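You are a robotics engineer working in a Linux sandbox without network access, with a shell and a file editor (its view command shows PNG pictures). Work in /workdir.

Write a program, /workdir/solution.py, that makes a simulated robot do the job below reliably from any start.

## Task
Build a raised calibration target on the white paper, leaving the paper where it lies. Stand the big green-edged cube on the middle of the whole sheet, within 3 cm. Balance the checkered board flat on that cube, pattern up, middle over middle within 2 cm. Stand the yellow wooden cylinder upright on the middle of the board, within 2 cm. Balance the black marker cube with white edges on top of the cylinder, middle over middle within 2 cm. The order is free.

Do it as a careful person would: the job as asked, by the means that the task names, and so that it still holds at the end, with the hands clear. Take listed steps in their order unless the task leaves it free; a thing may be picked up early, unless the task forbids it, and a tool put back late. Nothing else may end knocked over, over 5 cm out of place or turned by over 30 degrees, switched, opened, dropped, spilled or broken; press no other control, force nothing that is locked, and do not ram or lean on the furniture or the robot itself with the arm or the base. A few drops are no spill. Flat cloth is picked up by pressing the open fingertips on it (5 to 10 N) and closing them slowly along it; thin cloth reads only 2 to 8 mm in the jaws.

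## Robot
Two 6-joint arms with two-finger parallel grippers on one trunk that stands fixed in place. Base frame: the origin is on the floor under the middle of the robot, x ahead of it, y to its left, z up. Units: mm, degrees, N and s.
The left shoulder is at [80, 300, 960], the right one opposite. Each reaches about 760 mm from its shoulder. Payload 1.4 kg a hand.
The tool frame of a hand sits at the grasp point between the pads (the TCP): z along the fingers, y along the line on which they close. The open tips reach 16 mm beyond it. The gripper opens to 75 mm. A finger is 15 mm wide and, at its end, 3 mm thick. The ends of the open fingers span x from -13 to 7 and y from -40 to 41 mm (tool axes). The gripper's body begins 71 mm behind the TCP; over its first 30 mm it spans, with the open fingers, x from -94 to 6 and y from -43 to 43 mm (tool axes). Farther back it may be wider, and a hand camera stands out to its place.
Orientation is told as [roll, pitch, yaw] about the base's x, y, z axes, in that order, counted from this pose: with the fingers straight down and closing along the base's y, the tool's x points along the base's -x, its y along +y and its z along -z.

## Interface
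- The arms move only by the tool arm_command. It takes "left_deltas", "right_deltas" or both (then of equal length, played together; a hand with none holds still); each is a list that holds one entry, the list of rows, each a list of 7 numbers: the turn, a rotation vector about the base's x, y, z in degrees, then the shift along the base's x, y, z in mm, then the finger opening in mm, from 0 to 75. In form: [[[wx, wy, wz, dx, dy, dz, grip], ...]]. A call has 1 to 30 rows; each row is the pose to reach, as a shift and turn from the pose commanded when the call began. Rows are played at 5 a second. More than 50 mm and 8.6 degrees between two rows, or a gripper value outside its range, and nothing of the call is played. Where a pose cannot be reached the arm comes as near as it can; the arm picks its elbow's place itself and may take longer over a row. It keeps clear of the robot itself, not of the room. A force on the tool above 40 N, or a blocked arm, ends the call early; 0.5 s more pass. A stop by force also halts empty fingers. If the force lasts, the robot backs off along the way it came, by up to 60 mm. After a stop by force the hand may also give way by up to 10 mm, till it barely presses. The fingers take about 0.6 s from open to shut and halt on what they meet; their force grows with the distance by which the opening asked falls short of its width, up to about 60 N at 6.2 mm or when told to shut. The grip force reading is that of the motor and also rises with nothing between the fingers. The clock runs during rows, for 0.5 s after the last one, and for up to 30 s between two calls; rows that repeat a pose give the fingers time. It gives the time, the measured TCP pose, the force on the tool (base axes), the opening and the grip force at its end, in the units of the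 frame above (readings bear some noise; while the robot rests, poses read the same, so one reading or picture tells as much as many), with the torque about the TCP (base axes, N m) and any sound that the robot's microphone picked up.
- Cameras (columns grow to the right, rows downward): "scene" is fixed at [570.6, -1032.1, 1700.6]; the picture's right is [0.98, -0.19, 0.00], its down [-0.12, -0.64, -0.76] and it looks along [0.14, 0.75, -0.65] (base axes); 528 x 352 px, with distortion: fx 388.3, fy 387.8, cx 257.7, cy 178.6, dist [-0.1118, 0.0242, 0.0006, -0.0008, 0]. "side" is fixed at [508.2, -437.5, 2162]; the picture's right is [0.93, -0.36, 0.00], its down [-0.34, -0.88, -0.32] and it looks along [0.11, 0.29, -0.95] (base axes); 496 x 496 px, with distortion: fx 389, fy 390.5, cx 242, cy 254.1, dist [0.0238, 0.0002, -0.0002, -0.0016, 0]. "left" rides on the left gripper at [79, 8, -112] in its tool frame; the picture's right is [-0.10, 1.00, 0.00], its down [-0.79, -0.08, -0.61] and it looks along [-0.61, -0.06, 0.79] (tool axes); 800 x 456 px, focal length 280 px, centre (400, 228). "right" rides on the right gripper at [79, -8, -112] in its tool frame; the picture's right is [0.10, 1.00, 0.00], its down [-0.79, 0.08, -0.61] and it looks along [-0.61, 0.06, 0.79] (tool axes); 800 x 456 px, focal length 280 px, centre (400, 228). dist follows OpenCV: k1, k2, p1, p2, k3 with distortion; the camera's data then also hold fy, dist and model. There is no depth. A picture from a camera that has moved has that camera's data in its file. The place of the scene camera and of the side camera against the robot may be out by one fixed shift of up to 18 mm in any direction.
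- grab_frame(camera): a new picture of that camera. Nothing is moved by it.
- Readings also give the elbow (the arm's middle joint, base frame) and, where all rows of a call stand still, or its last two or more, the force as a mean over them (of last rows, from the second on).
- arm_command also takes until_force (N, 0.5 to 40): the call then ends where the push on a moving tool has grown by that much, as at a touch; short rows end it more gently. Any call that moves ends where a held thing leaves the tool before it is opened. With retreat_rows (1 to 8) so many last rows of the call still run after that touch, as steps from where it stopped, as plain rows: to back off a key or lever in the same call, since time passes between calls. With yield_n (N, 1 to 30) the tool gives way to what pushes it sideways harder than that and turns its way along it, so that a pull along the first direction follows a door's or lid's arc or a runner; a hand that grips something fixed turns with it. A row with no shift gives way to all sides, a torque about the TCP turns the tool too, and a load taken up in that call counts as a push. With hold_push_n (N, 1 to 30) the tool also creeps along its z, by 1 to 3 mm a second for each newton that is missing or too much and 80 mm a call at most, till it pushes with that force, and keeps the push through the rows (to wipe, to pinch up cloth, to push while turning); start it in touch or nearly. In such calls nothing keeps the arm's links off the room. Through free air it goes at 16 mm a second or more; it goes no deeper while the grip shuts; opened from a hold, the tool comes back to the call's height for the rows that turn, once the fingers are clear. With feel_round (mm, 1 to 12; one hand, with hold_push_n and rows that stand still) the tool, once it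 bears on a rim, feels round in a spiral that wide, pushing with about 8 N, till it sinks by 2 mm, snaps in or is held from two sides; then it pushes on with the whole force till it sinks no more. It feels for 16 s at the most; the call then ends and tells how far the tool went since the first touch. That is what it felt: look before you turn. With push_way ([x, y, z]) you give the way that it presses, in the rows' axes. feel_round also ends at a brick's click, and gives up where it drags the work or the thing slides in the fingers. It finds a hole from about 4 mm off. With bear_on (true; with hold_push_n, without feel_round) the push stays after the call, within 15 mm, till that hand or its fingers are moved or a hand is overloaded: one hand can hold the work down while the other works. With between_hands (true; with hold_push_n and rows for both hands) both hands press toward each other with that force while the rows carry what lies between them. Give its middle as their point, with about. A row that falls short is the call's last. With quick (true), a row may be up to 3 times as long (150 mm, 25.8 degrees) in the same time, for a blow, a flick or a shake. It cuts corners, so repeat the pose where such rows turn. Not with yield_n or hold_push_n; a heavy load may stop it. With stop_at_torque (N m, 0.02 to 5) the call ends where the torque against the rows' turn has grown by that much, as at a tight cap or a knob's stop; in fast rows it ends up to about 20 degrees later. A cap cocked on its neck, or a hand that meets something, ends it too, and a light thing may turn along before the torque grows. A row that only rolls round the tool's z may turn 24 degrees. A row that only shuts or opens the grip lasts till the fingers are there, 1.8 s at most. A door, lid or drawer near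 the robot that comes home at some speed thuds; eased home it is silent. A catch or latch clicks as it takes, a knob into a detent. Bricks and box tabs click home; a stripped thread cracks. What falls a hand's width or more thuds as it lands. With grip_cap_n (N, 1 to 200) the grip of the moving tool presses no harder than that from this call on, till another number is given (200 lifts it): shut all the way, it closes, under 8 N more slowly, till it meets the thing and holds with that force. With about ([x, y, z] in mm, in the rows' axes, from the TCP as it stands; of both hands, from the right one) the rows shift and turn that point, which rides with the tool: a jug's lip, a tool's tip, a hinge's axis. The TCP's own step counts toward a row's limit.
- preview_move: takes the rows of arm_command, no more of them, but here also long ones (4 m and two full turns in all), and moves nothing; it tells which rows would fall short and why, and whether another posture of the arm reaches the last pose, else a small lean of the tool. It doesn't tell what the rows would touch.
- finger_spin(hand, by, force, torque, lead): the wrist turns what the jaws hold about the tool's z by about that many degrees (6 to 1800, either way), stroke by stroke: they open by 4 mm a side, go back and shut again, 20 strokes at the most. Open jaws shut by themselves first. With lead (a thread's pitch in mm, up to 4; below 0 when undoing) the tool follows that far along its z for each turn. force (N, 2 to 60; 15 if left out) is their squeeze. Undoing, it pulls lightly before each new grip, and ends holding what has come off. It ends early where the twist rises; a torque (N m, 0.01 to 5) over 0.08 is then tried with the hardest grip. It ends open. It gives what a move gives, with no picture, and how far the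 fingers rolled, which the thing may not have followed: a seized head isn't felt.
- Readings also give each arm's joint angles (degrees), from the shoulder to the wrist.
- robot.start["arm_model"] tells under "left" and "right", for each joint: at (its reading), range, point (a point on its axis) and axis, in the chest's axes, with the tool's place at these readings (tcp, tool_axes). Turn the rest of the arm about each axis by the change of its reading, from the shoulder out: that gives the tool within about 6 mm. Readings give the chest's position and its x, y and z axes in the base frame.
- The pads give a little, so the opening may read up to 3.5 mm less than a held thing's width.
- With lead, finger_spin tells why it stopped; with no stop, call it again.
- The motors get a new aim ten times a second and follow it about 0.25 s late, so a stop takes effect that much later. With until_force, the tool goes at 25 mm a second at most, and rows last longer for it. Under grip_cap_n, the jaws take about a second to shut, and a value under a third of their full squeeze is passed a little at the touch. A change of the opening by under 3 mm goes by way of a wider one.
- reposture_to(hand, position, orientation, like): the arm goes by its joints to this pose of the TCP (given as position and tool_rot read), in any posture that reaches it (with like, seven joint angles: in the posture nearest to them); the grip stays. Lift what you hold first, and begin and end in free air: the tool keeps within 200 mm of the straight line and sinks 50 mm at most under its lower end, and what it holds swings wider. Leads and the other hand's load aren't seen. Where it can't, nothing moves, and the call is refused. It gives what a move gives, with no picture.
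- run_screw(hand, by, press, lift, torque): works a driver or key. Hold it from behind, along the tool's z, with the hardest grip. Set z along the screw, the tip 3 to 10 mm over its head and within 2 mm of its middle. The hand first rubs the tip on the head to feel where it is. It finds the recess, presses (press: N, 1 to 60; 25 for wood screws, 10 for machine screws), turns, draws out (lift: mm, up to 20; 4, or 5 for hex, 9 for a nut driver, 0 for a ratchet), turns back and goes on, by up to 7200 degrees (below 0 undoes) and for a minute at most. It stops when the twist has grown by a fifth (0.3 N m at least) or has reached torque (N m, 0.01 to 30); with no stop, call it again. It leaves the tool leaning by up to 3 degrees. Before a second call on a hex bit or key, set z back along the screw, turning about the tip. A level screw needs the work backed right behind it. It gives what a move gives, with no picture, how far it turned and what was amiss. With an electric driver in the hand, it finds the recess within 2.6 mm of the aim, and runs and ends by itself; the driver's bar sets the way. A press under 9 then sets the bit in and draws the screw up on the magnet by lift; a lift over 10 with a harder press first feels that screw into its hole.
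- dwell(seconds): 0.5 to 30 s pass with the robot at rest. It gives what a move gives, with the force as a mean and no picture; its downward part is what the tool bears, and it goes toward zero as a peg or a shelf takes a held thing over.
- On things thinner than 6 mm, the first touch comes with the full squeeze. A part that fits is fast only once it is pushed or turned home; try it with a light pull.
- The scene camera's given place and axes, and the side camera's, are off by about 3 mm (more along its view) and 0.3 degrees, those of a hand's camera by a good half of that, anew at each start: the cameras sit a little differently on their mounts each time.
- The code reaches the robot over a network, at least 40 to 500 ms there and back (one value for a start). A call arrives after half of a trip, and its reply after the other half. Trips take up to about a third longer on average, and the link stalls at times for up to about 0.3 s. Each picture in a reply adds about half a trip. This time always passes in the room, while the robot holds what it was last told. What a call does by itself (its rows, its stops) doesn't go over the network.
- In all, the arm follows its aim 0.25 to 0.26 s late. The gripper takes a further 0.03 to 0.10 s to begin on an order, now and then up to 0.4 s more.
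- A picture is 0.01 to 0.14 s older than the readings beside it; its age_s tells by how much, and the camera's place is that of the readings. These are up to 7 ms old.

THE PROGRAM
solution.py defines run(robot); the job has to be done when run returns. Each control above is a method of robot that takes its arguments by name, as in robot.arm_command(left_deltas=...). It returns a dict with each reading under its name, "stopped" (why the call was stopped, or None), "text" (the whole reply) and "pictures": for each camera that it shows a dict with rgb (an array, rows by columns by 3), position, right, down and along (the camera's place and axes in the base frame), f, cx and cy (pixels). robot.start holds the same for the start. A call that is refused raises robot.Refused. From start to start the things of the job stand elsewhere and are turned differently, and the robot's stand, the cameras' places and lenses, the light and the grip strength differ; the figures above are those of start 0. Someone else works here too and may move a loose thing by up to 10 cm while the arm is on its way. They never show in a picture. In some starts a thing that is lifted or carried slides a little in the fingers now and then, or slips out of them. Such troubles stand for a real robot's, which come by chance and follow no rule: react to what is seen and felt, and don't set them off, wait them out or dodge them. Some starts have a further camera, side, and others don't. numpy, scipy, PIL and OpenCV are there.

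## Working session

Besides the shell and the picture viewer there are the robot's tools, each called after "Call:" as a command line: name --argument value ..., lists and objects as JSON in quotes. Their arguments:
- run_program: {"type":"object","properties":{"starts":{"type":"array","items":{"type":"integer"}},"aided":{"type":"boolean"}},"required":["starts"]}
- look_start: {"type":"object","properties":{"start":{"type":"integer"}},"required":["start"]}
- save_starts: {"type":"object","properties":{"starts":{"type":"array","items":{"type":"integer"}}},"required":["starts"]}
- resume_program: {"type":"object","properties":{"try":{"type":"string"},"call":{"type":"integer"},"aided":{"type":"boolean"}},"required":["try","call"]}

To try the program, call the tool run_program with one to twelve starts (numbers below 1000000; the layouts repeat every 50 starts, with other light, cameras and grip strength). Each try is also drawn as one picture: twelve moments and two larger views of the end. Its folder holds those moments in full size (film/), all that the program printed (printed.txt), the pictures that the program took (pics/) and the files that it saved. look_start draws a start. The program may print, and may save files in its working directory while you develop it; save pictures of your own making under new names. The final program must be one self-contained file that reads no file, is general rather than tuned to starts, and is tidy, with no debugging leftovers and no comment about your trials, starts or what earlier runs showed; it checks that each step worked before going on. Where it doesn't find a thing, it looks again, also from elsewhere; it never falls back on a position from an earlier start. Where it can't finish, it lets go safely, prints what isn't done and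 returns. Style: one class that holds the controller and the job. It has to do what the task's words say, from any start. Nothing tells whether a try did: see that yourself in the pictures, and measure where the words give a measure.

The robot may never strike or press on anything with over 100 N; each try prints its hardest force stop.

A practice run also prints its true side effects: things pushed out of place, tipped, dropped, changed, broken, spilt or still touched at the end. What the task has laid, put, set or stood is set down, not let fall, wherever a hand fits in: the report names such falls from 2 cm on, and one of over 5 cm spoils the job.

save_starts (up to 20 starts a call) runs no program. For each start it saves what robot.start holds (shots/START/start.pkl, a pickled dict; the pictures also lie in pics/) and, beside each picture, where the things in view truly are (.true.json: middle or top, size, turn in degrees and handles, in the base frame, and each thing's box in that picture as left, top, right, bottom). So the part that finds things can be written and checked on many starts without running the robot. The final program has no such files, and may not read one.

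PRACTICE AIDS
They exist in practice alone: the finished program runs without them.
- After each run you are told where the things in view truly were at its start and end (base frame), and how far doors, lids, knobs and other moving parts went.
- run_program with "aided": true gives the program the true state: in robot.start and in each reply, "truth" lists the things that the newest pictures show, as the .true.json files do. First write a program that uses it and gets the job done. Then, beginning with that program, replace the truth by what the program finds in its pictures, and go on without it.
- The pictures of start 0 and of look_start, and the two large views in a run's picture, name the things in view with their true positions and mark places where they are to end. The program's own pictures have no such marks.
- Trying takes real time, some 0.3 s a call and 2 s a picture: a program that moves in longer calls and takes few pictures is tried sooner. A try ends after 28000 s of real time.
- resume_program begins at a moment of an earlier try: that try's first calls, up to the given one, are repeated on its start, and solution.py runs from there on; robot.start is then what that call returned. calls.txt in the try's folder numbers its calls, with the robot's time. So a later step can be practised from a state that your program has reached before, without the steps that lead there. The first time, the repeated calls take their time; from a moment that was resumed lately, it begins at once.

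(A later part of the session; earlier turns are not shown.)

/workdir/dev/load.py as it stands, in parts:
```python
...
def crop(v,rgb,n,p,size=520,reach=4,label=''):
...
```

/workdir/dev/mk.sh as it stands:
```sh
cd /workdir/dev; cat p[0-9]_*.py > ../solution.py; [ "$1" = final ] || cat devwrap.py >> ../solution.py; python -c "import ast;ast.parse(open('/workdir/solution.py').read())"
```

Call:
run_program --starts '[410,407,427,419,414,415,417,420,422,424,426,429]' --aided true

```text
start 410: the program ran to its end; ended at 313 s after 137 calls; force stops 0; side effects: none; picture: runs/041_start410/film.png
truly, at the start (base frame, mm): test cube middle [429.0, 300.0, 890.0], turned 55.0 degrees; workbench top top [714.0, -80.0, 860.0], turned -90.0 degrees; calibration board middle [499.0, -292.0, 869.0], turned -90.0 degrees; wooden cylinder middle [739.0, -200.0, 895.0], turned 17.0 degrees; marker cube middle [405.0, -62.0, 885.0], turned 69.0 degrees; test cube middle [637.0, -400.0, 880.0], turned -90.0 degrees; paper sheet middle [580.0, -30.0, 860.0], its own corners [[477.0, 113.0, 860.0], [467.0, -166.0, 861.0], [683.0, -173.0, 860.0], [693.0, 106.0, 861.0]], 100% lying open
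truly, at the end (base frame, mm): test cube middle [579.0, -33.0, 890.0], turned -32.0 degrees; workbench top top [714.0, -80.0, 860.0], turned -90.0 degrees; calibration board middle [581.0, -32.0, 929.0], turned -88.0 degrees; wooden cylinder middle [581.0, -31.0, 973.0], turned 82.0 degrees; marker cube middle [580.0, -31.0, 1033.0], turned 121.0 degrees; test cube middle [637.0, -400.0, 880.0], turned -90.0 degrees
truly, parts that move: clear button slides from 0 (shut) to 3 (open) mm: -0 at the start, -0 to -0 on the way, -0 at the end; capture button slides from 0 (shut) to 3 (open) mm: -0 at the start, -0 to -0 on the way, -0 at the end
offsets [2.2 1.7 2.  1.8]

start 407: the program ran to its end; ended at 376 s after 185 calls; force stops 0; side effects: none; picture: runs/041_start407/film.png
truly, at the start (base frame, mm): test cube middle [558.0, 283.0, 890.0], turned -120.0 degrees; workbench top top [864.0, 70.0, 860.0], turned -90.0 degrees; calibration board middle [583.0, -249.0, 869.0], turned -90.0 degrees; wooden cylinder middle [737.0, -51.0, 895.0], turned -26.0 degrees; marker cube middle [566.0, 170.0, 885.0], turned -40.0 degrees; paper sheet middle [730.0, 120.0, 860.0], its own corners [[627.0, 263.0, 860.0], [617.0, -16.0, 861.0], [833.0, -23.0, 860.0], [843.0, 256.0, 861.0]], 100% lying open; test cube middle [775.0, -250.0, 880.0], turned -90.0 degrees
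truly, at the end (base frame, mm): test cube middle [721.0, 121.0, 890.0], turned -98.0 degrees; workbench top top [864.0, 70.0, 860.0], turned -90.0 degrees; calibration board middle [721.0, 123.0, 929.0], turned -56.0 degrees; wooden cylinder middle [722.0, 124.0, 973.0], turned -77.0 degrees; marker cube middle [725.0, 124.0, 1033.0], turned -90.0 degrees
offsets [9.6 1.7 2.7 1.6]

start 427: the program ran to its end; ended at 299 s after 135 calls; force stops 0; side effects: none; picture: runs/041_start427/film.png
truly, at the start (base frame, mm): test cube middle [549.0, 258.0, 890.0], turned -64.0 degrees; workbench top top [764.0, 20.0, 860.0], turned -90.0 degrees; calibration board middle [511.0, -257.0, 869.0], turned -90.0 degrees; wooden cylinder middle [608.0, -123.0, 895.0], turned 56.0 degrees; marker cube middle [454.0, 145.0, 885.0], turned 147.0 degrees; test cube middle [680.0, -300.0, 880.0], turned -90.0 degrees; paper sheet middle [630.0, 70.0, 860.0], its own corners [[527.0, 213.0, 860.0], [517.0, -66.0, 861.0], [733.0, -73.0, 860.0], [743.0, 206.0, 861.0]], 100% lying open
truly, at the end (base frame, mm): test cube middle [631.0, 67.0, 890.0], turned -131.0 degrees; workbench top top [764.0, 20.0, 860.0], turned -90.0 degrees; calibration board middle [630.0, 69.0, 929.0], turned 0.0 degrees; wooden cylinder middle [629.0, 67.0, 973.0], turned 94.0 degrees; marker cube middle [630.0, 66.0, 1033.0], turned 156.0 degrees; test cube middle [680.0, -300.0, 880.0], turned -90.0 degrees
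offsets [2.6 1.3 1.2 0.8]

start 419: the program ran to its end; ended at 368 s after 179 calls; force stops 0; side effects: none; picture: runs/041_start419/film.png
truly, at the start (base frame, mm): test cube middle [530.0, 237.0, 890.0], turned -105.0 degrees; workbench top top [864.0, -130.0, 860.0], turned -90.0 degrees; calibration board middle [556.0, -188.0, 869.0], turned -90.0 degrees; wooden cylinder middle [751.0, -283.0, 895.0], turned 127.0 degrees; marker cube middle [505.0, 42.0, 885.0], turned 110.0 degrees; paper sheet middle [730.0, -80.0, 860.0], its own corners [[627.0, 63.0, 860.0], [617.0, -216.0, 861.0], [833.0, -223.0, 860.0], [843.0, 56.0, 861.0]], 100% lying open; test cube middle [784.0, -450.0, 880.0], turned -90.0 degrees
truly, at the end (base frame, mm): test cube middle [715.0, -87.0, 890.0], turned -99.0 degrees; workbench top top [864.0, -130.0, 860.0], turned -90.0 degrees; calibration board middle [717.0, -87.0, 929.0], turned -121.0 degrees; wooden cylinder middle [716.0, -86.0, 973.0], turned 151.0 degrees; marker cube middle [718.0, -85.0, 1033.0], turned 106.0 degrees
offsets [16.3  1.1  1.8  0.9]

start 414: the program ran to its end; ended at 305 s after 154 calls; force stops 0; side effects: none; picture: runs/041_start414/film.png
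truly, at the start (base frame, mm): test cube middle [521.0, 372.0, 890.0], turned 11.0 degrees; workbench top top [764.0, -30.0, 860.0], turned -90.0 degrees; calibration board middle [543.0, -305.0, 869.0], turned -90.0 degrees; wooden cylinder middle [619.0, -175.0, 895.0], turned 162.0 degrees; marker cube middle [408.0, -23.0, 885.0], turned -84.0 degrees; test cube middle [676.0, -350.0, 880.0], turned -90.0 degrees; paper sheet middle [630.0, 20.0, 860.0], its own corners [[527.0, 163.0, 860.0], [517.0, -116.0, 861.0], [733.0, -123.0, 860.0], [743.0, 156.0, 861.0]], 100% lying open
truly, at the end (base frame, mm): test cube middle [632.0, 19.0, 890.0], turned -24.0 degrees; workbench top top [764.0, -30.0, 860.0], turned -90.0 degrees; calibration board middle [632.0, 18.0, 929.0], turned -88.0 degrees; wooden cylinder middle [629.0, 18.0, 973.0], turned -141.0 degrees; marker cube middle [631.0, 16.0, 1033.0], turned -114.0 degrees; test cube middle [676.0, -350.0, 880.0], turned -90.0 degrees
offsets [2.1 1.3 1.2 0.9]

start 415: the program ran to its end; ended at 333 s after 135 calls; force stops 0; side effects: none; picture: runs/041_start415/film.png
truly, at the start (base frame, mm): test cube middle [488.0, 375.0, 890.0], turned -99.0 degrees; workbench top top [764.0, -30.0, 860.0], turned -90.0 degrees; calibration board middle [499.0, -348.0, 869.0], turned -90.0 degrees; wooden cylinder middle [690.0, -227.0, 895.0], turned -162.0 degrees; marker cube middle [426.0, 20.0, 885.0], turned -64.0 degrees; test cube middle [679.0, -350.0, 880.0], turned -90.0 degrees; paper sheet middle [630.0, 20.0, 860.0], its own corners [[527.0, 163.0, 860.0], [517.0, -116.0, 861.0], [733.0, -123.0, 860.0], [743.0, 156.0, 861.0]], 100% lying open
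truly, at the end (base frame, mm): test cube middle [631.0, 18.0, 890.0], turned -138.0 degrees; workbench top top [764.0, -30.0, 860.0], turned -90.0 degrees; calibration board middle [632.0, 19.0, 929.0], turned -72.0 degrees; wooden cylinder middle [630.0, 19.0, 973.0], turned -99.0 degrees; marker cube middle [633.0, 18.0, 1033.0], turned -114.0 degrees; test cube middle [679.0, -350.0, 880.0], turned -90.0 degrees
offsets [1.6 0.7 0.1 2.3]

start 417: the program ran to its end; ended at 287 s after 136 calls; force stops 1, the hardest at 40 N; side effects: none; picture: runs/041_start417/film.png
truly, at the start (base frame, mm): test cube middle [416.0, 254.0, 890.0], turned -96.0 degrees; workbench top top [764.0, -130.0, 860.0], turned -90.0 degrees; calibration board middle [442.0, -420.0, 869.0], turned -90.0 degrees; wooden cylinder middle [642.0, -393.0, 895.0], turned 48.0 degrees; marker cube middle [456.0, -1.0, 885.0], turned 83.0 degrees; test cube middle [660.0, -450.0, 880.0], turned -90.0 degrees; paper sheet middle [630.0, -80.0, 860.0], its own corners [[527.0, 63.0, 860.0], [517.0, -216.0, 861.0], [733.0, -223.0, 860.0], [743.0, 56.0, 861.0]], 100% lying open
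truly, at the end (base frame, mm): test cube middle [628.0, -81.0, 890.0], turned -131.0 degrees; workbench top top [764.0, -130.0, 860.0], turned -90.0 degrees; calibration board middle [630.0, -80.0, 929.0], turned -97.0 degrees; wooden cylinder middle [626.0, -80.0, 973.0], turned 120.0 degrees; marker cube middle [628.0, -79.0, 1033.0], turned 106.0 degrees; test cube middle [660.0, -450.0, 880.0], turned -90.0 degrees
truly, parts that move: clear button slides from 0 (shut) to 3 (open) mm: -0 at the start, -0 to -0 on the way, -0 at the end
offsets [1.9 0.7 2.2 0.7]

start 420: the program ran to its end; ended at 283 s after 130 calls; force stops 0; side effects: none; picture: runs/041_start420/film.png
truly, at the start (base frame, mm): test cube middle [461.0, 276.0, 890.0], turned -122.0 degrees; workbench top top [764.0, 20.0, 860.0], turned -90.0 degrees; calibration board middle [426.0, -136.0, 869.0], turned -90.0 degrees; wooden cylinder middle [607.0, -226.0, 895.0], turned 10.0 degrees; marker cube middle [425.0, 90.0, 885.0], turned -29.0 degrees; test cube middle [674.0, -300.0, 880.0], turned -90.0 degrees; paper sheet middle [630.0, 70.0, 860.0], its own corners [[527.0, 213.0, 860.0], [517.0, -66.0, 861.0], [733.0, -73.0, 860.0], [743.0, 206.0, 861.0]], 100% lying open
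truly, at the end (base frame, mm): test cube middle [633.0, 68.0, 890.0], turned 140.0 degrees; workbench top top [764.0, 20.0, 860.0], turned -90.0 degrees; calibration board middle [631.0, 68.0, 929.0], turned -105.0 degrees; wooden cylinder middle [629.0, 69.0, 973.0], turned 97.0 degrees; marker cube middle [632.0, 69.0, 1033.0], turned -8.0 degrees; test cube middle [674.0, -300.0, 880.0], turned -90.0 degrees
offsets [3.  2.6 0.3 1.8]

start 422: the program ran to its end; ended at 323 s after 148 calls; force stops 0; side effects: none; picture: runs/041_start422/film.png
truly, at the start (base frame, mm): test cube middle [416.0, 301.0, 890.0], turned 93.0 degrees; workbench top top [764.0, 70.0, 860.0], turned -90.0 degrees; calibration board middle [434.0, -265.0, 869.0], turned -90.0 degrees; wooden cylinder middle [633.0, -149.0, 895.0], turned 125.0 degrees; marker cube middle [419.0, 109.0, 885.0], turned -7.0 degrees; paper sheet middle [630.0, 120.0, 860.0], its own corners [[527.0, 263.0, 860.0], [517.0, -16.0, 861.0], [733.0, -23.0, 860.0], [743.0, 256.0, 861.0]], 100% lying open; test cube middle [646.0, -250.0, 880.0], turned -90.0 degrees
truly, at the end (base frame, mm): test cube middle [631.0, 118.0, 890.0], turned 59.0 degrees; workbench top top [764.0, 70.0, 860.0], turned -90.0 degrees; calibration board middle [632.0, 120.0, 929.0], turned -79.0 degrees; wooden cylinder middle [633.0, 119.0, 973.0], turned 157.0 degrees; marker cube middle [636.0, 119.0, 1033.0], turned 1.0 degrees; test cube middle [646.0, -250.0, 880.0], turned -90.0 degrees
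offsets [2.  3.2 2.1 1.5]

start 424: the program ran to its end; ended at 308 s after 148 calls; force stops 0; side effects: none; picture: runs/041_start424/film.png
truly, at the start (base frame, mm): test cube middle [475.0, 255.0, 890.0], turned -145.0 degrees; workbench top top [764.0, -80.0, 860.0], turned -90.0 degrees; calibration board middle [433.0, -255.0, 869.0], turned -90.0 degrees; wooden cylinder middle [548.0, -234.0, 895.0], turned -130.0 degrees; marker cube middle [457.0, 19.0, 885.0], turned -42.0 degrees; test cube middle [655.0, -400.0, 880.0], turned -90.0 degrees; paper sheet middle [630.0, -30.0, 860.0], its own corners [[527.0, 113.0, 860.0], [517.0, -166.0, 861.0], [733.0, -173.0, 860.0], [743.0, 106.0, 861.0]], 100% lying open
truly, at the end (base frame, mm): test cube middle [636.0, -33.0, 890.0], turned -122.0 degrees; workbench top top [764.0, -80.0, 860.0], turned -90.0 degrees; calibration board middle [637.0, -32.0, 929.0], turned -88.0 degrees; wooden cylinder middle [634.0, -33.0, 973.0], turned -179.0 degrees; marker cube middle [636.0, -34.0, 1033.0], turned -32.0 degrees; test cube middle [655.0, -400.0, 880.0], turned -90.0 degrees
offsets [5.4 1.6 1.4 0.2]

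start 426: the program ran to its end; ended at 262 s after 129 calls; force stops 0; side effects: none; picture: runs/041_start426/film.png
truly, at the start (base frame, mm): test cube middle [544.0, 170.0, 890.0], turned -6.0 degrees; workbench top top [714.0, -80.0, 860.0], turned -90.0 degrees; calibration board middle [385.0, -162.0, 869.0], turned -90.0 degrees; wooden cylinder middle [647.0, -223.0, 895.0], turned -114.0 degrees; marker cube middle [430.0, 36.0, 885.0], turned 18.0 degrees; test cube middle [616.0, -400.0, 880.0], turned -90.0 degrees; paper sheet middle [580.0, -30.0, 860.0], its own corners [[477.0, 113.0, 860.0], [467.0, -166.0, 861.0], [683.0, -173.0, 860.0], [693.0, 106.0, 861.0]], 100% lying open
truly, at the end (base frame, mm): test cube middle [580.0, -30.0, 890.0], turned -56.0 degrees; workbench top top [714.0, -80.0, 860.0], turned -90.0 degrees; calibration board middle [579.0, -27.0, 929.0], turned 0.0 degrees; wooden cylinder middle [579.0, -26.0, 973.0], turned -98.0 degrees; marker cube middle [580.0, -26.0, 1033.0], turned 24.0 degrees; test cube middle [616.0, -400.0, 880.0], turned -90.0 degrees
offsets [0.3 2.8 1.9 0.7]

start 429: the program ran to its end; ended at 331 s after 152 calls; force stops 0; side effects: none; picture: runs/041_start429/film.png
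truly, at the start (base frame, mm): test cube middle [436.0, 236.0, 890.0], turned 179.0 degrees; workbench top top [764.0, -30.0, 860.0], turned -90.0 degrees; calibration board middle [560.0, -252.0, 869.0], turned -90.0 degrees; wooden cylinder middle [670.0, -204.0, 895.0], turned -118.0 degrees; marker cube middle [474.0, 139.0, 885.0], turned -115.0 degrees; test cube middle [677.0, -350.0, 880.0], turned -90.0 degrees; paper sheet middle [630.0, 20.0, 860.0], its own corners [[527.0, 163.0, 860.0], [517.0, -116.0, 861.0], [733.0, -123.0, 860.0], [743.0, 156.0, 861.0]], 100% lying open
truly, at the end (base frame, mm): test cube middle [632.0, 19.0, 890.0], turned 164.0 degrees; workbench top top [764.0, -30.0, 860.0], turned -90.0 degrees; calibration board middle [630.0, 19.0, 929.0], turned -64.0 degrees; wooden cylinder middle [630.0, 20.0, 973.0], turned -46.0 degrees; marker cube middle [631.0, 18.0, 1033.0], turned -114.0 degrees; test cube middle [677.0, -350.0, 880.0], turned -90.0 degrees
offsets [1.  1.4 1.8 1.7]
```

```bash
cd /workdir/runs; grep -B4 -A4 "TROUBLE\|Setback" 041_*/log.txt | cut -c1-220; grep -h -A1 unload 041_start41[0479]/log.txt | cut -c1-150 | head -60
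```

```text
041_start410/log.txt-[72 167s]    glide l miss [ 0.2  0.8 -1.6  0.3 -0.2 -0.1] F [-1.  3.  1.] w 51.7 at [ 296. -249.  869.] el 108
041_start410/log.txt-[73 167s] look23 l  boa[-12.4   4.2   0. ]
041_start410/log.txt-[74 171s]    fingers l 0 18.0 47.4 [  2.9 -12.7  27.8  -5.7  -2.4  -0.6]
041_start410/log.txt-[76 176s] RESTATE left dt 1.0 moved [-0.3 -0.1  0.1  0.   0.   0. ] dev [ 1.7 -3.  14.9 -2.8 -1.9 -0.1] None
041_start410/log.txt:[76 176s] TROUBLE stopped in row 14 (left hand): the arm was blocked; the commanded pose is now the measured one 14 []
041_start410/log.txt-[77 177s] RESTATE left dt 1.1 moved [ 0.2 -1.4  5.8 -0.9 -0.8 -0.1] dev [ 3.4 -6.1 49.7 -6.7 -4.  -0.1] None
041_start410/log.txt-[77 177s]    glide l miss [  0.6   5.1 -15.4   2.7   1.5   0.7] F [ 1. -1. -6.] w 17.7 at [ 301. -259.  930.] el 107
041_start410/log.txt-[78 182s]    travel l miss [ 1.   0.8 -4.2  0.2  0.8  0.4] F [-2.  0.  1.] w 17.7 at [528.  11. 960.] el 111
041_start410/log.txt-[79 182s] look24 l  pap[-14.5   6.6   0.5] gre[-14.2   6.9   0.3] grip[0. 0. 0. 0. 0. 0.]
--
041_start417/log.txt-[37 80s]    glide l miss [-0.6  0.3 -3.5  0.1  0.3  0. ] F [-1.  0. -0.] w 59.6 at [642. -72. 914.] el 49
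041_start417/log.txt-[38 80s] look13 l  pap[10.9  7.7  0.2] gre[10.4  8.7 -0.7]t0/1 cyl[14.9  7.3 -0. ] grip[-0.1  0.2  0.1  0.1 -0.  -0. ]
041_start417/log.txt-[39 83s]    glide l miss [ 2.   0.2  0.6 -0.3 -0.4 -0.1] F [ 5. -3.  1.] w 59.6 at [642. -72. 903.] el 50
041_start417/log.txt-[41 85s] RESTATE left dt 0.9 moved [-0.4  0.5 -0.9  0.1  0.2  0. ] dev [ 0.4 -0.5  0.9 -0.1 -0.2 -0. ] None
041_start417/log.txt:[41 85s] TROUBLE stopped in row 4 (left hand): the force on the tool passed its limit at 40 N (the readings are from after the stop); the commanded pose is now the measured one 5 []
041_start417/log.txt-[41 85s]    unload l miss [-1.7  1.  -2.   0.2  0.6  0. ] F [-2.  2.  0.] w 59.6 at [644. -72. 903.] el 51
041_start417/log.txt-[42 88s]    fingers l 75.0 74.5 0.0 [ 1.  -0.6  1.4 -0.2 -0.2 -0. ]
041_start417/log.txt-[43 91s]    glide l miss [-0.4  0.1 -0.7  0.1 -0.  -0. ] F [ 5. -3.  1.] w 74.5 at [603. -38. 932.] el 73
041_start417/log.txt-[44 91s] look14 l  pap[12.3  9.2  0.3] gre[12.9  9.8  0.4] cyl[15.8  7.5  0.1]
[40 94s]    unload l miss [-0.2 -0.4 -0.  -0.  -0.1 -0. ] F [-0. -0. -0.] w 59.7 at [567. -24. 889.] el 67
[41 96s]    fingers l 75.0 74.8 0.1 [-0.1 -0.1 -0.   0.  -0.  -0. ]
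--
[89 204s]    unload l miss [ 0.1 -0.2 -0.5 -0.   0.2  0. ] F [-0.  0. -0.] w 17.7 at [527.  15. 929.] el 112
[90 206s]    fingers l 52.0 51.9 0.0 [ 0.1  0.2  0.  -0.   0.   0. ]
--
[113 259s]    unload r miss [ 0.2  0.2  0.4  0.1 -0.3  0. ] F [-1. -0.  0.] w 34.4 at [567. -28. 990.] el 83
[114 261s]    fingers r 75.0 75.0 0.0 [-0.9 -0.4 -1.  -0.3  0.4  0.2]
--
[131 299s]    unload r miss [-2.  -1.3 -1.  -0.4  0.6 -0. ] F [-5. -3. -3.] w 49.4 at [ 566.  -26. 1035.] el 68
[132 301s]    fingers r 75.0 74.7 0.0 [ 0.3 -0.2  0.2 -0.2 -0.2  0.1]
--
[44 90s]    unload l miss [-1.  -0.2 -0.2  0.   0.3 -0. ] F [-2.  2. -2.] w 59.6 at [623.  21. 889.] el 58
[45 92s]    fingers l 75.0 74.8 0.1 [ 1.  -0.4 -0.1 -0.2 -0.3 -0. ]
--
[104 203s]    unload l miss [-0.1 -0.3 -0.5 -0.   0.2  0. ] F [-3.  0.  2.] w 17.8 at [578.  73. 928.] el 116
[105 206s]    fingers l 52.0 52.0 0.0 [ 0.1  0.1  0.1 -0.   0.   0. ]
--
[129 252s]    unload r miss [-0.4 -0.7 -0.5 -0.1  0.3 -0. ] F [2. 1. 0.] w 34.7 at [617.  19. 993.] el 58
[130 254s]    fingers r 75.0 74.9 0.1 [ 0.7 -0.4  1.6 -0.  -0.1 -0.2]
--
[148 292s]    unload l miss [-0.1  0.1 -0.8  0.1 -0.1  0.2] F [-0.  1. -1.] w 49.1 at [ 620.   17. 1036.] el 63
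[149 294s]    fingers l 75.0 74.4 0.0 [ 0.  -0.2 -0.   0.  -0.  -0. ]
--
[41 85s]    unload l miss [-1.7  1.  -2.   0.2  0.6  0. ] F [-2.  2.  0.] w 59.6 at [644. -72. 903.] el 51
[42 88s]    fingers l 75.0 74.5 0.0 [ 1.  -0.6  1.4 -0.2 -0.2 -0. ]
--
[86 181s]    unload l miss [ 0.1  0.3 -0.4 -0.   0.2 -0. ] F [ 0. -1.  0.] w 17.8 at [608. -10. 929.] el 90
[87 184s]    fingers l 52.0 51.9 0.1 [ 0.1  0.   0.1 -0.   0.  -0. ]
--
[112 239s]    unload r miss [-1.1 -0.6  0.1 -0.3  0.6 -0.1] F [-5. -2. -1.] w 34.8 at [638. -71. 980.] el 61
[113 241s]    fingers r 75.0 74.7 0.1 [ 0.2  0.2  0.4  0.  -0.1  0. ]
--
[130 274s]    unload r miss [-1.4  1.  -0.1 -0.2  0.6  0. ] F [-4. -3. -2.] w 49.2 at [ 642.  -70. 1040.] el 68
[131 276s]    fingers r 75.0 75.0 0.2 [ 0.1 -0.3  0.2  0.  -0.1  0.1]
--
[40 86s]    unload l miss [-0.5 -0.8  0.1  0.  -0.   0. ] F [-2.  0. -0.] w 59.5 at [567. 184. 896.] el 57
[41 88s]    fingers l 75.0 74.8 0.0 [-0.   0.1  0.1 -0.   0.  -0.1]
--
[64 138s]    unload r miss [ 0.2  0.5 -0.2  0.  -0.3  0.1] F [5. 3. 1.] w 59.6 at [704. -83. 911.] el 43
[65 140s]    fingers r 75.0 74.7 0.1 [-0.1 -0.3  1.5 -0.1  0.2 -0.1]
--
[104 216s]    unload l miss [-0.4 -0.8  0.5 -0.1 -0.1 -0. ] F [-1. -0.  0.] w 17.6 at [703. -13. 927.] el 44
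[105 218s]    fingers l 52.0 51.8 0.1 [-0.1  0.  -0.  -0.   0.1  0. ]
--
[137 281s]    unload r miss [-0.   0.2  0.2 -0.  -0.1  0. ] F [-0.  0. -0.] w 34.9 at [ 565. -308.  902.] el 107
[138 284s]    fingers r 75.0 74.8 0.1 [-0.   0.1  0.1  0.   0.  -0. ]
--
[155 320s]    unload r miss [-0.4  1.3  0.8  0.  -0.1  0. ] F [-3. -1. -1.] w 34.5 at [715. -85. 980.] el 62
[156 323s]    fingers r 75.0 75.0 0.0 [-0.  -0.1  0.1 -0.  -0.  -0. ]
--
[173 354s]    unload r miss [ 0.  -0.3 -0.   0.   0.1 -0. ] F [-2. -2. -0.] w 49.5 at [ 715.  -83. 1034.] el 63
[174 356s]    fingers r 75.0 74.5 0.1 [ 0.   0.1  0.2  0.   0.  -0. ]
```

View /workdir/runs/041_start410/film.png

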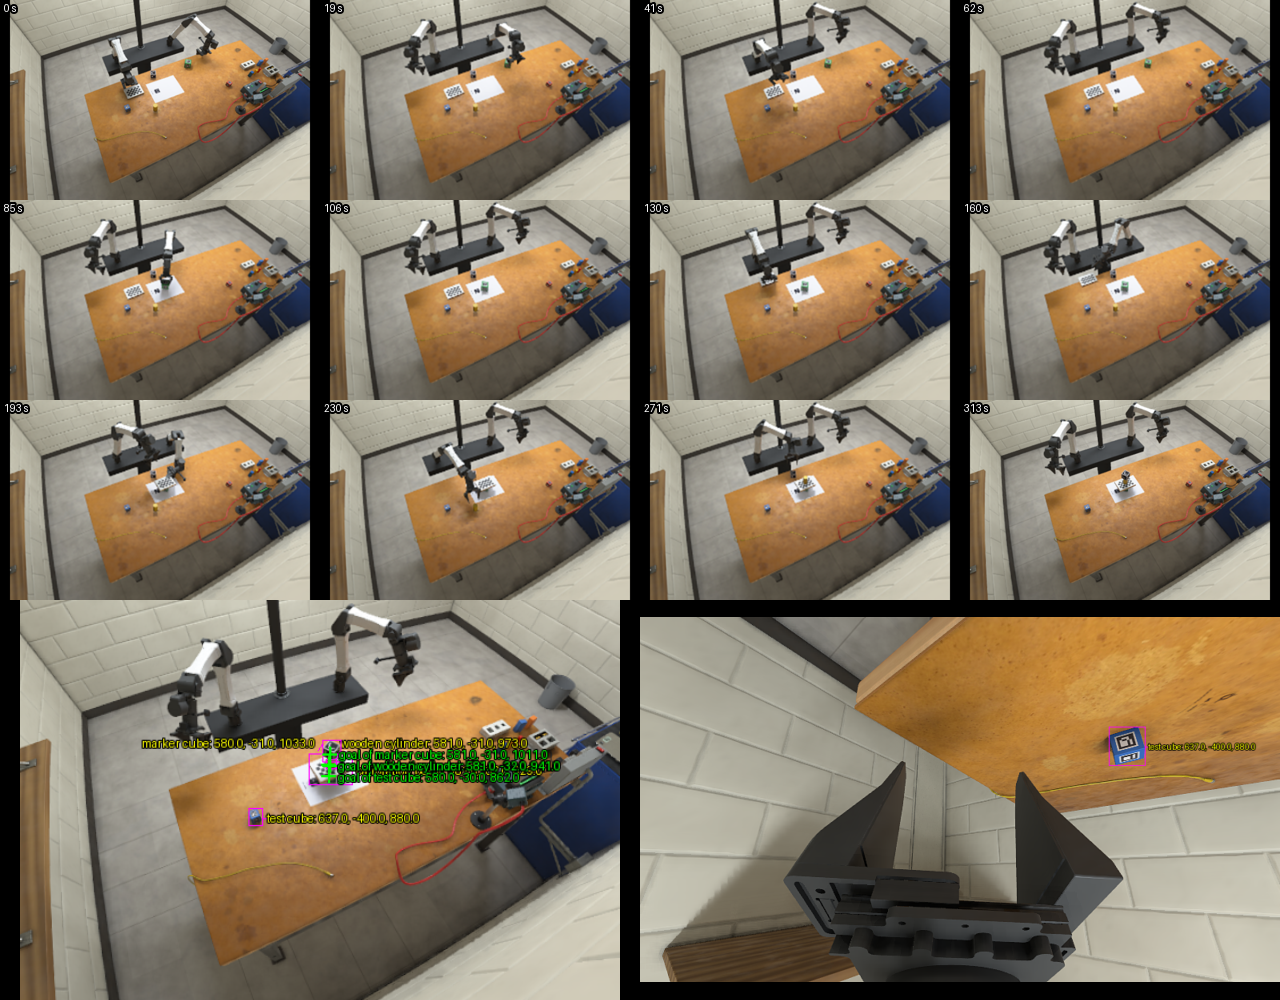

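```bash
cd /workdir/dev; sh mk.sh final; cd ..; wc solution.py; awk 'length>120{print FILENAME": "FNR": "length}' solution.py; python -m pyflakes solution.py 2>&1 | head; python - <<'E'
import ast,re,collections
src=open('/workdir/solution.py').read(); t=ast.parse(src)
defs=[n.name for n in ast.walk(t) if isinstance(n,(ast.FunctionDef,ast.ClassDef))]
tops=[x.id for n in t.body if isinstance(n,ast.Assign) for tg in n.targets for x in ast.walk(tg) if isinstance(x,ast.Name)]
for d in defs+tops:
    c=len(re.findall(r'\b'+d+r'\b',src))
    if c<2: print('unused',d)
attrs=collections.Counter(re.findall(r'self\.(\w+)',src))
print([a for a,c in attrs.items() if c<2 and a not in defs])
print([n.name for n in t.body if isinstance(n,ast.ClassDef)])
print(re.findall(r'open\(|pickle|truth|import \w+',src))
E
grep -n "#" solution.py | grep -v "# ---" | cut -c1-170
```

```text
 1675 10504 87555 solution.py
python3.13: No module named pyflakes
unused run
unused __init__
[]
['TowerBuilder']
['import product', 'import cv2', 'import numpy', 'import Rotation']
32:WEIGHT = {"green": 1.4, "board": 2.0, "cylinder": 0.45, "marker": 1.0}  # N
37:# Where a hand's camera looks first (y counts toward the hand's own side), and where it searches.
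47:LEAST_FOLD = 10.0  # The elbow is never straightened further.
51:COMPLIANCE = np.array([0.72, 0.72, 0.72, 5.7, 5.7, 5.7])  # degrees per N m
55:BERTH = 28.0  # The room that is left round a travelling hand.
56:ARM_BERTH = 100.0  # The radius of the room that is left to the other arm.
60:# Spheres (x, y, z, radius) in the tool frame; a finger's y counts from its inner face.
74:# How far an arm may be from its readings: joint zeros, base pose, camera mount, joint play.
81:# The filter's state: the errors of both arms, then a small step of each thing's pose.
85:JOSTLE = [2, 2, 0, 0, 0, 1]  # How far a thing may be shifted when another is set on it.
288:RIM_DEPTH = 16.0  # So far inside the board's rim the TCP goes.
323:LEAST_EASE = 0.1  # A plan that comes nearer to an obstacle or a joint's end is not carried out.
325:FOOTHOLD = 16.0  # So far behind the bench's edge the overhanging board's middle stays.
327:LAST_PULL = 40.0  # With so much of the pull left, the board is looked at again.
329:SIGHT = np.array([-0.30, 0.0, 0.95])  # Along this the hand camera sees past the fingers.
330:FAST, CARRYING, SLOW, CREEPING = 40.0, 26.0, 12.0, 5.0  # mm a row
351:# The picture channel in which a thing stands out from the bench, and those that hint at it.
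358:VENEER = 5.0  # So far down the bench's front has the colour of its top.
360:# The least error of a fitted pose, and the turns from which a search sets out.
368:# Steps that bring the board's squares onto themselves, and so can deceive a fit.
989:            # The closing jaws turn a lying cylinder straight, so they may meet it askew.
995:            # A shallow grip reaches farther but holds less well, so it never counts as easy.
1230:            # The robot now counts on from about where the hand is; a load has drawn it down since.
1287:                # Sag under a load can pass for a block; the arm is free if it gets there after all.
```

Call:
run_program --starts '[30,31,32,33,34,35,36,37,38,39,40,41]' --aided false

```text
start 30: the program ran to its end; ended at 361 s after 157 calls; force stops 0; side effects: none; picture: runs/042_start30/film.png
truly, at the start (base frame, mm): test cube middle [360.0, 246.0, 890.0], turned 163.0 degrees; workbench top top [714.0, 20.0, 860.0], turned -90.0 degrees; calibration board middle [377.0, -263.0, 869.0], turned -90.0 degrees; wooden cylinder middle [729.0, -59.0, 895.0], turned 111.0 degrees; marker cube middle [493.0, 246.0, 885.0], turned 95.0 degrees; test cube middle [664.0, -325.0, 880.0], turned -90.0 degrees; sensor cable middle [788.0, -475.0, 767.0]; paper sheet middle [580.0, 70.0, 860.0], its own corners [[477.0, 213.0, 860.0], [467.0, -66.0, 861.0], [683.0, -73.0, 860.0], [693.0, 206.0, 861.0]], 100% lying open
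truly, at the end (base frame, mm): test cube middle [576.0, 70.0, 890.0], turned 50.0 degrees; workbench top top [714.0, 20.0, 860.0], turned -90.0 degrees; calibration board middle [573.0, 69.0, 929.0], turned 0.0 degrees; wooden cylinder middle [575.0, 71.0, 973.0], turned 126.0 degrees; marker cube middle [576.0, 69.0, 1033.0], turned 140.0 degrees; test cube middle [664.0, -325.0, 880.0], turned -90.0 degrees
Done: the green cube is 3 mm from the middle of the paper.
Done: the checkered board is 4 mm from the middle of the green cube.
Done: the cylinder is 4 mm from the middle of the checkered board.
Done: the marker cube is 2 mm from the middle of the cylinder.

start 31: the program ran to its end; ended at 334 s after 164 calls; force stops 0; side effects: none; picture: runs/042_start31/film.png
truly, at the start (base frame, mm): test cube middle [532.0, 350.0, 890.0], turned -163.0 degrees; workbench top top [714.0, 20.0, 860.0], turned -90.0 degrees; calibration board middle [416.0, -247.0, 869.0], turned -90.0 degrees; wooden cylinder middle [520.0, -177.0, 895.0], turned 75.0 degrees; marker cube middle [355.0, 199.0, 885.0], turned 98.0 degrees; test cube middle [623.0, -300.0, 880.0], turned -90.0 degrees
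truly, at the end (base frame, mm): test cube middle [582.0, 68.0, 890.0], turned 148.0 degrees; workbench top top [714.0, 20.0, 860.0], turned -90.0 degrees; calibration board middle [582.0, 70.0, 929.0], turned 0.0 degrees; wooden cylinder middle [582.0, 69.0, 973.0], turned 131.0 degrees; marker cube middle [584.0, 67.0, 1033.0], turned 156.0 degrees; test cube middle [623.0, -300.0, 880.0], turned -90.0 degrees
Done: the green cube is 2 mm from the middle of the paper.
Done: the checkered board is 2 mm from the middle of the green cube.
Done: the cylinder is 1 mm from the middle of the checkered board.
Done: the marker cube is 2 mm from the middle of the cylinder.

start 32: the program ran to its end; ended at 335 s after 149 calls; force stops 0; side effects: none; picture: runs/042_start32/film.png
truly, at the start (base frame, mm): test cube middle [476.0, 241.0, 890.0], turned 24.0 degrees; workbench top top [764.0, -30.0, 860.0], turned -90.0 degrees; calibration board middle [417.0, -243.0, 869.0], turned -90.0 degrees; wooden cylinder middle [513.0, -181.0, 895.0], turned -49.0 degrees; marker cube middle [473.0, 136.0, 885.0], turned 38.0 degrees; test cube middle [689.0, -350.0, 880.0], turned -90.0 degrees; paper sheet middle [630.0, 20.0, 860.0], its own corners [[527.0, 163.0, 860.0], [517.0, -116.0, 861.0], [733.0, -123.0, 860.0], [743.0, 156.0, 861.0]], 100% lying open
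truly, at the end (base frame, mm): test cube middle [631.0, 19.0, 890.0], turned 74.0 degrees; workbench top top [764.0, -30.0, 860.0], turned -90.0 degrees; calibration board middle [630.0, 19.0, 929.0], turned 8.0 degrees; wooden cylinder middle [632.0, 19.0, 973.0], turned -17.0 degrees; marker cube middle [637.0, 17.0, 1033.0], turned -24.0 degrees; test cube middle [689.0, -350.0, 880.0], turned -90.0 degrees
Done: the green cube is 2 mm from the middle of the paper.
Done: the checkered board is 1 mm from the middle of the green cube.
Done: the cylinder is 3 mm from the middle of the checkered board.
Done: the marker cube is 5 mm from the middle of the cylinder.

start 33: the program ran to its end; ended at 275 s after 131 calls; force stops 0; side effects: none; picture: runs/042_start33/film.png
truly, at the start (base frame, mm): test cube middle [454.0, 284.0, 890.0], turned -48.0 degrees; workbench top top [764.0, -30.0, 860.0], turned -90.0 degrees; calibration board middle [450.0, -142.0, 869.0], turned -90.0 degrees; wooden cylinder middle [753.0, -175.0, 895.0], turned -170.0 degrees; marker cube middle [435.0, 154.0, 885.0], turned -157.0 degrees; test cube middle [685.0, -350.0, 880.0], turned -90.0 degrees; paper sheet middle [630.0, 20.0, 860.0], its own corners [[527.0, 163.0, 860.0], [517.0, -116.0, 861.0], [733.0, -123.0, 860.0], [743.0, 156.0, 861.0]], 100% lying open
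truly, at the end (base frame, mm): test cube middle [639.0, 15.0, 890.0], turned 9.0 degrees; workbench top top [764.0, -30.0, 860.0], turned -90.0 degrees; calibration board middle [637.0, 15.0, 929.0], turned -48.0 degrees; wooden cylinder middle [637.0, 15.0, 973.0], turned -145.0 degrees; marker cube middle [640.0, 14.0, 1033.0], turned 155.0 degrees
Done: the green cube is 15 mm from the middle of the paper.
Done: the checkered board is 1 mm from the middle of the green cube.
Done: the cylinder is 1 mm from the middle of the checkered board.
Done: the marker cube is 1 mm from the middle of the cylinder.

start 34: the program ran to its end; ended at 343 s after 147 calls; force stops 0; side effects: none; picture: runs/042_start34/film.png
truly, at the start (base frame, mm): test cube middle [553.0, 208.0, 890.0], turned -114.0 degrees; workbench top top [764.0, -80.0, 860.0], turned -90.0 degrees; calibration board middle [430.0, -202.0, 869.0], turned -90.0 degrees; wooden cylinder middle [608.0, -208.0, 895.0], turned -58.0 degrees; marker cube middle [448.0, 37.0, 885.0], turned 118.0 degrees; test cube middle [649.0, -400.0, 880.0], turned -90.0 degrees; paper sheet middle [630.0, -30.0, 860.0], its own corners [[527.0, 113.0, 860.0], [517.0, -166.0, 861.0], [733.0, -173.0, 860.0], [743.0, 106.0, 861.0]], 100% lying open
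truly, at the end (base frame, mm): test cube middle [643.0, -42.0, 890.0], turned -128.0 degrees; workbench top top [764.0, -80.0, 860.0], turned -90.0 degrees; calibration board middle [643.0, -42.0, 929.0], turned -97.0 degrees; wooden cylinder middle [639.0, -43.0, 973.0], turned -97.0 degrees; marker cube middle [643.0, -42.0, 1033.0], turned 113.0 degrees; test cube middle [649.0, -400.0, 880.0], turned -90.0 degrees
Done: the green cube is 18 mm from the middle of the paper.
Done: the checkered board is 1 mm from the middle of the green cube.
Done: the cylinder is 2 mm from the middle of the checkered board.
Done: the marker cube is 3 mm from the middle of the cylinder.

start 35: the program ran to its end; ended at 363 s after 156 calls; force stops 0; side effects: none; picture: runs/042_start35/film.png
truly, at the start (base frame, mm): test cube middle [532.0, 225.0, 890.0], turned 13.0 degrees; workbench top top [764.0, -30.0, 860.0], turned -90.0 degrees; calibration board middle [517.0, -204.0, 869.0], turned -90.0 degrees; wooden cylinder middle [694.0, -256.0, 895.0], turned 5.0 degrees; marker cube middle [420.0, 212.0, 885.0], turned -93.0 degrees; test cube middle [649.0, -350.0, 880.0], turned -90.0 degrees; paper sheet middle [630.0, 20.0, 860.0], its own corners [[527.0, 163.0, 860.0], [517.0, -116.0, 861.0], [733.0, -123.0, 860.0], [743.0, 156.0, 861.0]], 100% lying open
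truly, at the end (base frame, mm): test cube middle [631.0, 19.0, 890.0], turned 42.0 degrees; workbench top top [764.0, -30.0, 860.0], turned -90.0 degrees; calibration board middle [629.0, 18.0, 929.0], turned -8.0 degrees; wooden cylinder middle [630.0, 17.0, 973.0], turned -2.0 degrees; marker cube middle [630.0, 17.0, 1033.0], turned -34.0 degrees; test cube middle [649.0, -350.0, 880.0], turned -90.0 degrees
Done: the green cube is 1 mm from the middle of the paper.
Done: the checkered board is 2 mm from the middle of the green cube.
Done: the cylinder is 1 mm from the middle of the checkered board.
Done: the marker cube is 3 mm from the middle of the cylinder.

start 36: the program ran to its end; ended at 365 s after 175 calls; force stops 0; side effects: none; picture: runs/042_start36/film.png
truly, at the start (base frame, mm): test cube middle [529.0, 342.0, 890.0], turned 12.0 degrees; workbench top top [764.0, -30.0, 860.0], turned -90.0 degrees; calibration board middle [525.0, -223.0, 869.0], turned -90.0 degrees; wooden cylinder middle [646.0, -225.0, 895.0], turned 109.0 degrees; marker cube middle [469.0, -4.0, 885.0], turned -140.0 degrees; test cube middle [666.0, -350.0, 880.0], turned -90.0 degrees; paper sheet middle [630.0, 20.0, 860.0], its own corners [[527.0, 163.0, 860.0], [517.0, -116.0, 861.0], [733.0, -123.0, 860.0], [743.0, 156.0, 861.0]], 100% lying open
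truly, at the end (base frame, mm): test cube middle [631.0, 18.0, 890.0], turned -32.0 degrees; workbench top top [764.0, -30.0, 860.0], turned -90.0 degrees; calibration board middle [632.0, 20.0, 929.0], turned -88.0 degrees; wooden cylinder middle [629.0, 18.0, 973.0], turned 84.0 degrees; marker cube middle [629.0, 18.0, 1033.0], turned -122.0 degrees; test cube middle [666.0, -350.0, 880.0], turned -90.0 degrees
Done: the green cube is 3 mm from the middle of the paper.
Done: the checkered board is 1 mm from the middle of the green cube.
Done: the cylinder is 2 mm from the middle of the checkered board.
Done: the marker cube is 1 mm from the middle of the cylinder.

start 37: the program ran to its end; ended at 294 s after 130 calls; force stops 0; side effects: none; picture: runs/042_start37/film.png
truly, at the start (base frame, mm): test cube middle [545.0, 255.0, 890.0], turned -166.0 degrees; workbench top top [714.0, 20.0, 860.0], turned -90.0 degrees; calibration board middle [434.0, -257.0, 869.0], turned -90.0 degrees; wooden cylinder middle [609.0, -245.0, 895.0], turned 37.0 degrees; marker cube middle [366.0, 207.0, 885.0], turned 13.0 degrees; paper sheet middle [580.0, 70.0, 860.0], its own corners [[477.0, 213.0, 860.0], [467.0, -66.0, 861.0], [683.0, -73.0, 860.0], [693.0, 206.0, 861.0]], 100% lying open; test cube middle [664.0, -319.0, 880.0], turned -90.0 degrees
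truly, at the end (base frame, mm): test cube middle [581.0, 69.0, 890.0], turned -172.0 degrees; workbench top top [714.0, 20.0, 860.0], turned -90.0 degrees; calibration board middle [580.0, 71.0, 929.0], turned 0.0 degrees; wooden cylinder middle [579.0, 70.0, 973.0], turned 29.0 degrees; marker cube middle [581.0, 69.0, 1033.0], turned 74.0 degrees; test cube middle [664.0, -319.0, 880.0], turned -90.0 degrees
Done: the green cube is 1 mm from the middle of the paper.
Done: the checkered board is 2 mm from the middle of the green cube.
Done: the cylinder is 1 mm from the middle of the checkered board.
Done: the marker cube is 1 mm from the middle of the cylinder.

start 38: the program ran to its end; ended at 270 s after 129 calls; force stops 0; side effects: none; picture: runs/042_start38/film.png
truly, at the start (base frame, mm): test cube middle [513.0, 413.0, 890.0], turned -169.0 degrees; workbench top top [764.0, 20.0, 860.0], turned -90.0 degrees; calibration board middle [459.0, -221.0, 869.0], turned -90.0 degrees; wooden cylinder middle [573.0, -209.0, 895.0], turned 7.0 degrees; marker cube middle [423.0, 68.0, 885.0], turned 149.0 degrees; test cube middle [672.0, -300.0, 880.0], turned -90.0 degrees
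truly, at the end (base frame, mm): test cube middle [630.0, 68.0, 890.0], turned 133.0 degrees; workbench top top [764.0, 20.0, 860.0], turned -90.0 degrees; calibration board middle [631.0, 69.0, 929.0], turned -96.0 degrees; wooden cylinder middle [630.0, 69.0, 973.0], turned -41.0 degrees; marker cube middle [633.0, 69.0, 1033.0], turned 164.0 degrees; test cube middle [672.0, -300.0, 880.0], turned -90.0 degrees
Done: the green cube is 3 mm from the middle of the paper.
Done: the checkered board is 2 mm from the middle of the green cube.
Done: the cylinder is 2 mm from the middle of the checkered board.
Done: the marker cube is 2 mm from the middle of the cylinder.

start 39: the program ran to its end; ended at 261 s after 129 calls; force stops 0; side effects: none; picture: runs/042_start39/film.png
truly, at the start (base frame, mm): test cube middle [508.0, 209.0, 890.0], turned -118.0 degrees; workbench top top [764.0, -80.0, 860.0], turned -90.0 degrees; calibration board middle [422.0, -255.0, 869.0], turned -90.0 degrees; wooden cylinder middle [630.0, -236.0, 895.0], turned 177.0 degrees; marker cube middle [443.0, -51.0, 885.0], turned 83.0 degrees; test cube middle [671.0, -400.0, 880.0], turned -90.0 degrees; paper sheet middle [630.0, -30.0, 860.0], its own corners [[527.0, 113.0, 860.0], [517.0, -166.0, 861.0], [733.0, -173.0, 860.0], [743.0, 106.0, 861.0]], 100% lying open
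truly, at the end (base frame, mm): test cube middle [630.0, -32.0, 890.0], turned -122.0 degrees; workbench top top [764.0, -80.0, 860.0], turned -90.0 degrees; calibration board middle [631.0, -31.0, 929.0], turned -80.0 degrees; wooden cylinder middle [627.0, -33.0, 973.0], turned 145.0 degrees; marker cube middle [628.0, -31.0, 1033.0], turned 114.0 degrees; test cube middle [671.0, -400.0, 880.0], turned -90.0 degrees
Done: the green cube is 1 mm from the middle of the paper.
Done: the checkered board is 0 mm from the middle of the green cube.
Done: the cylinder is 2 mm from the middle of the checkered board.
Done: the marker cube is 1 mm from the middle of the cylinder.

start 40: the program ran to its end; ended at 289 s after 139 calls; force stops 0; side effects: none; picture: runs/042_start40/film.png
truly, at the start (base frame, mm): test cube middle [547.0, 277.0, 890.0], turned -121.0 degrees; workbench top top [714.0, -30.0, 860.0], turned -90.0 degrees; calibration board middle [419.0, -324.0, 869.0], turned -90.0 degrees; wooden cylinder middle [531.0, -212.0, 895.0], turned 45.0 degrees; marker cube middle [410.0, 69.0, 885.0], turned -140.0 degrees; test cube middle [599.0, -350.0, 880.0], turned -90.0 degrees; paper sheet middle [580.0, 20.0, 860.0], its own corners [[477.0, 163.0, 860.0], [467.0, -116.0, 861.0], [683.0, -123.0, 860.0], [693.0, 156.0, 861.0]], 100% lying open
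truly, at the end (base frame, mm): test cube middle [583.0, 17.0, 890.0], turned -131.0 degrees; workbench top top [714.0, -30.0, 860.0], turned -90.0 degrees; calibration board middle [580.0, 17.0, 929.0], turned 8.0 degrees; wooden cylinder middle [579.0, 15.0, 973.0], turned -11.0 degrees; marker cube middle [581.0, 14.0, 1033.0], turned 163.0 degrees; test cube middle [599.0, -350.0, 880.0], turned -90.0 degrees
Done: the green cube is 2 mm from the middle of the paper.
Done: the checkered board is 2 mm from the middle of the green cube.
Done: the cylinder is 2 mm from the middle of the checkered board.
Done: the marker cube is 1 mm from the middle of the cylinder.

start 41: the program ran to its end; ended at 299 s after 151 calls; force stops 0; side effects: none; picture: runs/042_start41/film.png
truly, at the start (base frame, mm): test cube middle [493.0, 310.0, 890.0], turned 19.0 degrees; workbench top top [714.0, 20.0, 860.0], turned -90.0 degrees; calibration board middle [533.0, -178.0, 869.0], turned -90.0 degrees; wooden cylinder middle [650.0, -104.0, 895.0], turned -60.0 degrees; marker cube middle [394.0, 170.0, 885.0], turned 101.0 degrees; test cube middle [664.0, -326.0, 880.0], turned -90.0 degrees; paper sheet middle [580.0, 70.0, 860.0], its own corners [[477.0, 213.0, 860.0], [467.0, -66.0, 861.0], [683.0, -73.0, 860.0], [693.0, 206.0, 861.0]], 100% lying open; sensor cable middle [788.0, -475.0, 767.0]
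truly, at the end (base frame, mm): test cube middle [580.0, 70.0, 890.0], turned -32.0 degrees; workbench top top [714.0, 20.0, 860.0], turned -90.0 degrees; calibration board middle [579.0, 69.0, 929.0], turned 0.0 degrees; wooden cylinder middle [576.0, 66.0, 973.0], turned -77.0 degrees; marker cube middle [577.0, 67.0, 1033.0], turned 66.0 degrees; test cube middle [664.0, -326.0, 880.0], turned -90.0 degrees
Done: the green cube is 0 mm from the middle of the paper.
Done: the checkered board is 2 mm from the middle of the green cube.
Done: the cylinder is 3 mm from the middle of the checkered board.
Done: the marker cube is 0 mm from the middle of the cylinder.
```

```bash
cd /workdir/runs; ls 042_start30 042_start30/film; ls 042_start30/pics | tail -8; cat 042_start3*/printed.txt | grep -c Setback; python - <<'E'
from PIL import Image
import glob
fs=sorted(glob.glob('/workdir/runs/042_start*/film.png'))
W=Image.new('RGB',(1500,1200))
for i,f in enumerate(fs):
    im=Image.open(f).convert('RGB').crop((200,660,600,900)).resize((500,300),Image.LANCZOS)
    W.paste(im,(i%3*500,i//3*300))
W.save('/workdir/v/ends042.png')
E
```

```text
042_start30:
calls.txt
film
film.png
pics
printed.txt
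solution.py

042_start30/film:
00_0s.png
01_20s.png
02_45s.png
03_64s.png
04_90s.png
05_111s.png
06_144s.png
07_172s.png
08_219s.png
09_260s.png
10_324s.png
11_361s.png
182_left.json
182_left.png
185_left.json
185_left.png
190_left.json
190_left.png
192_left.json
192_left.png
0
```

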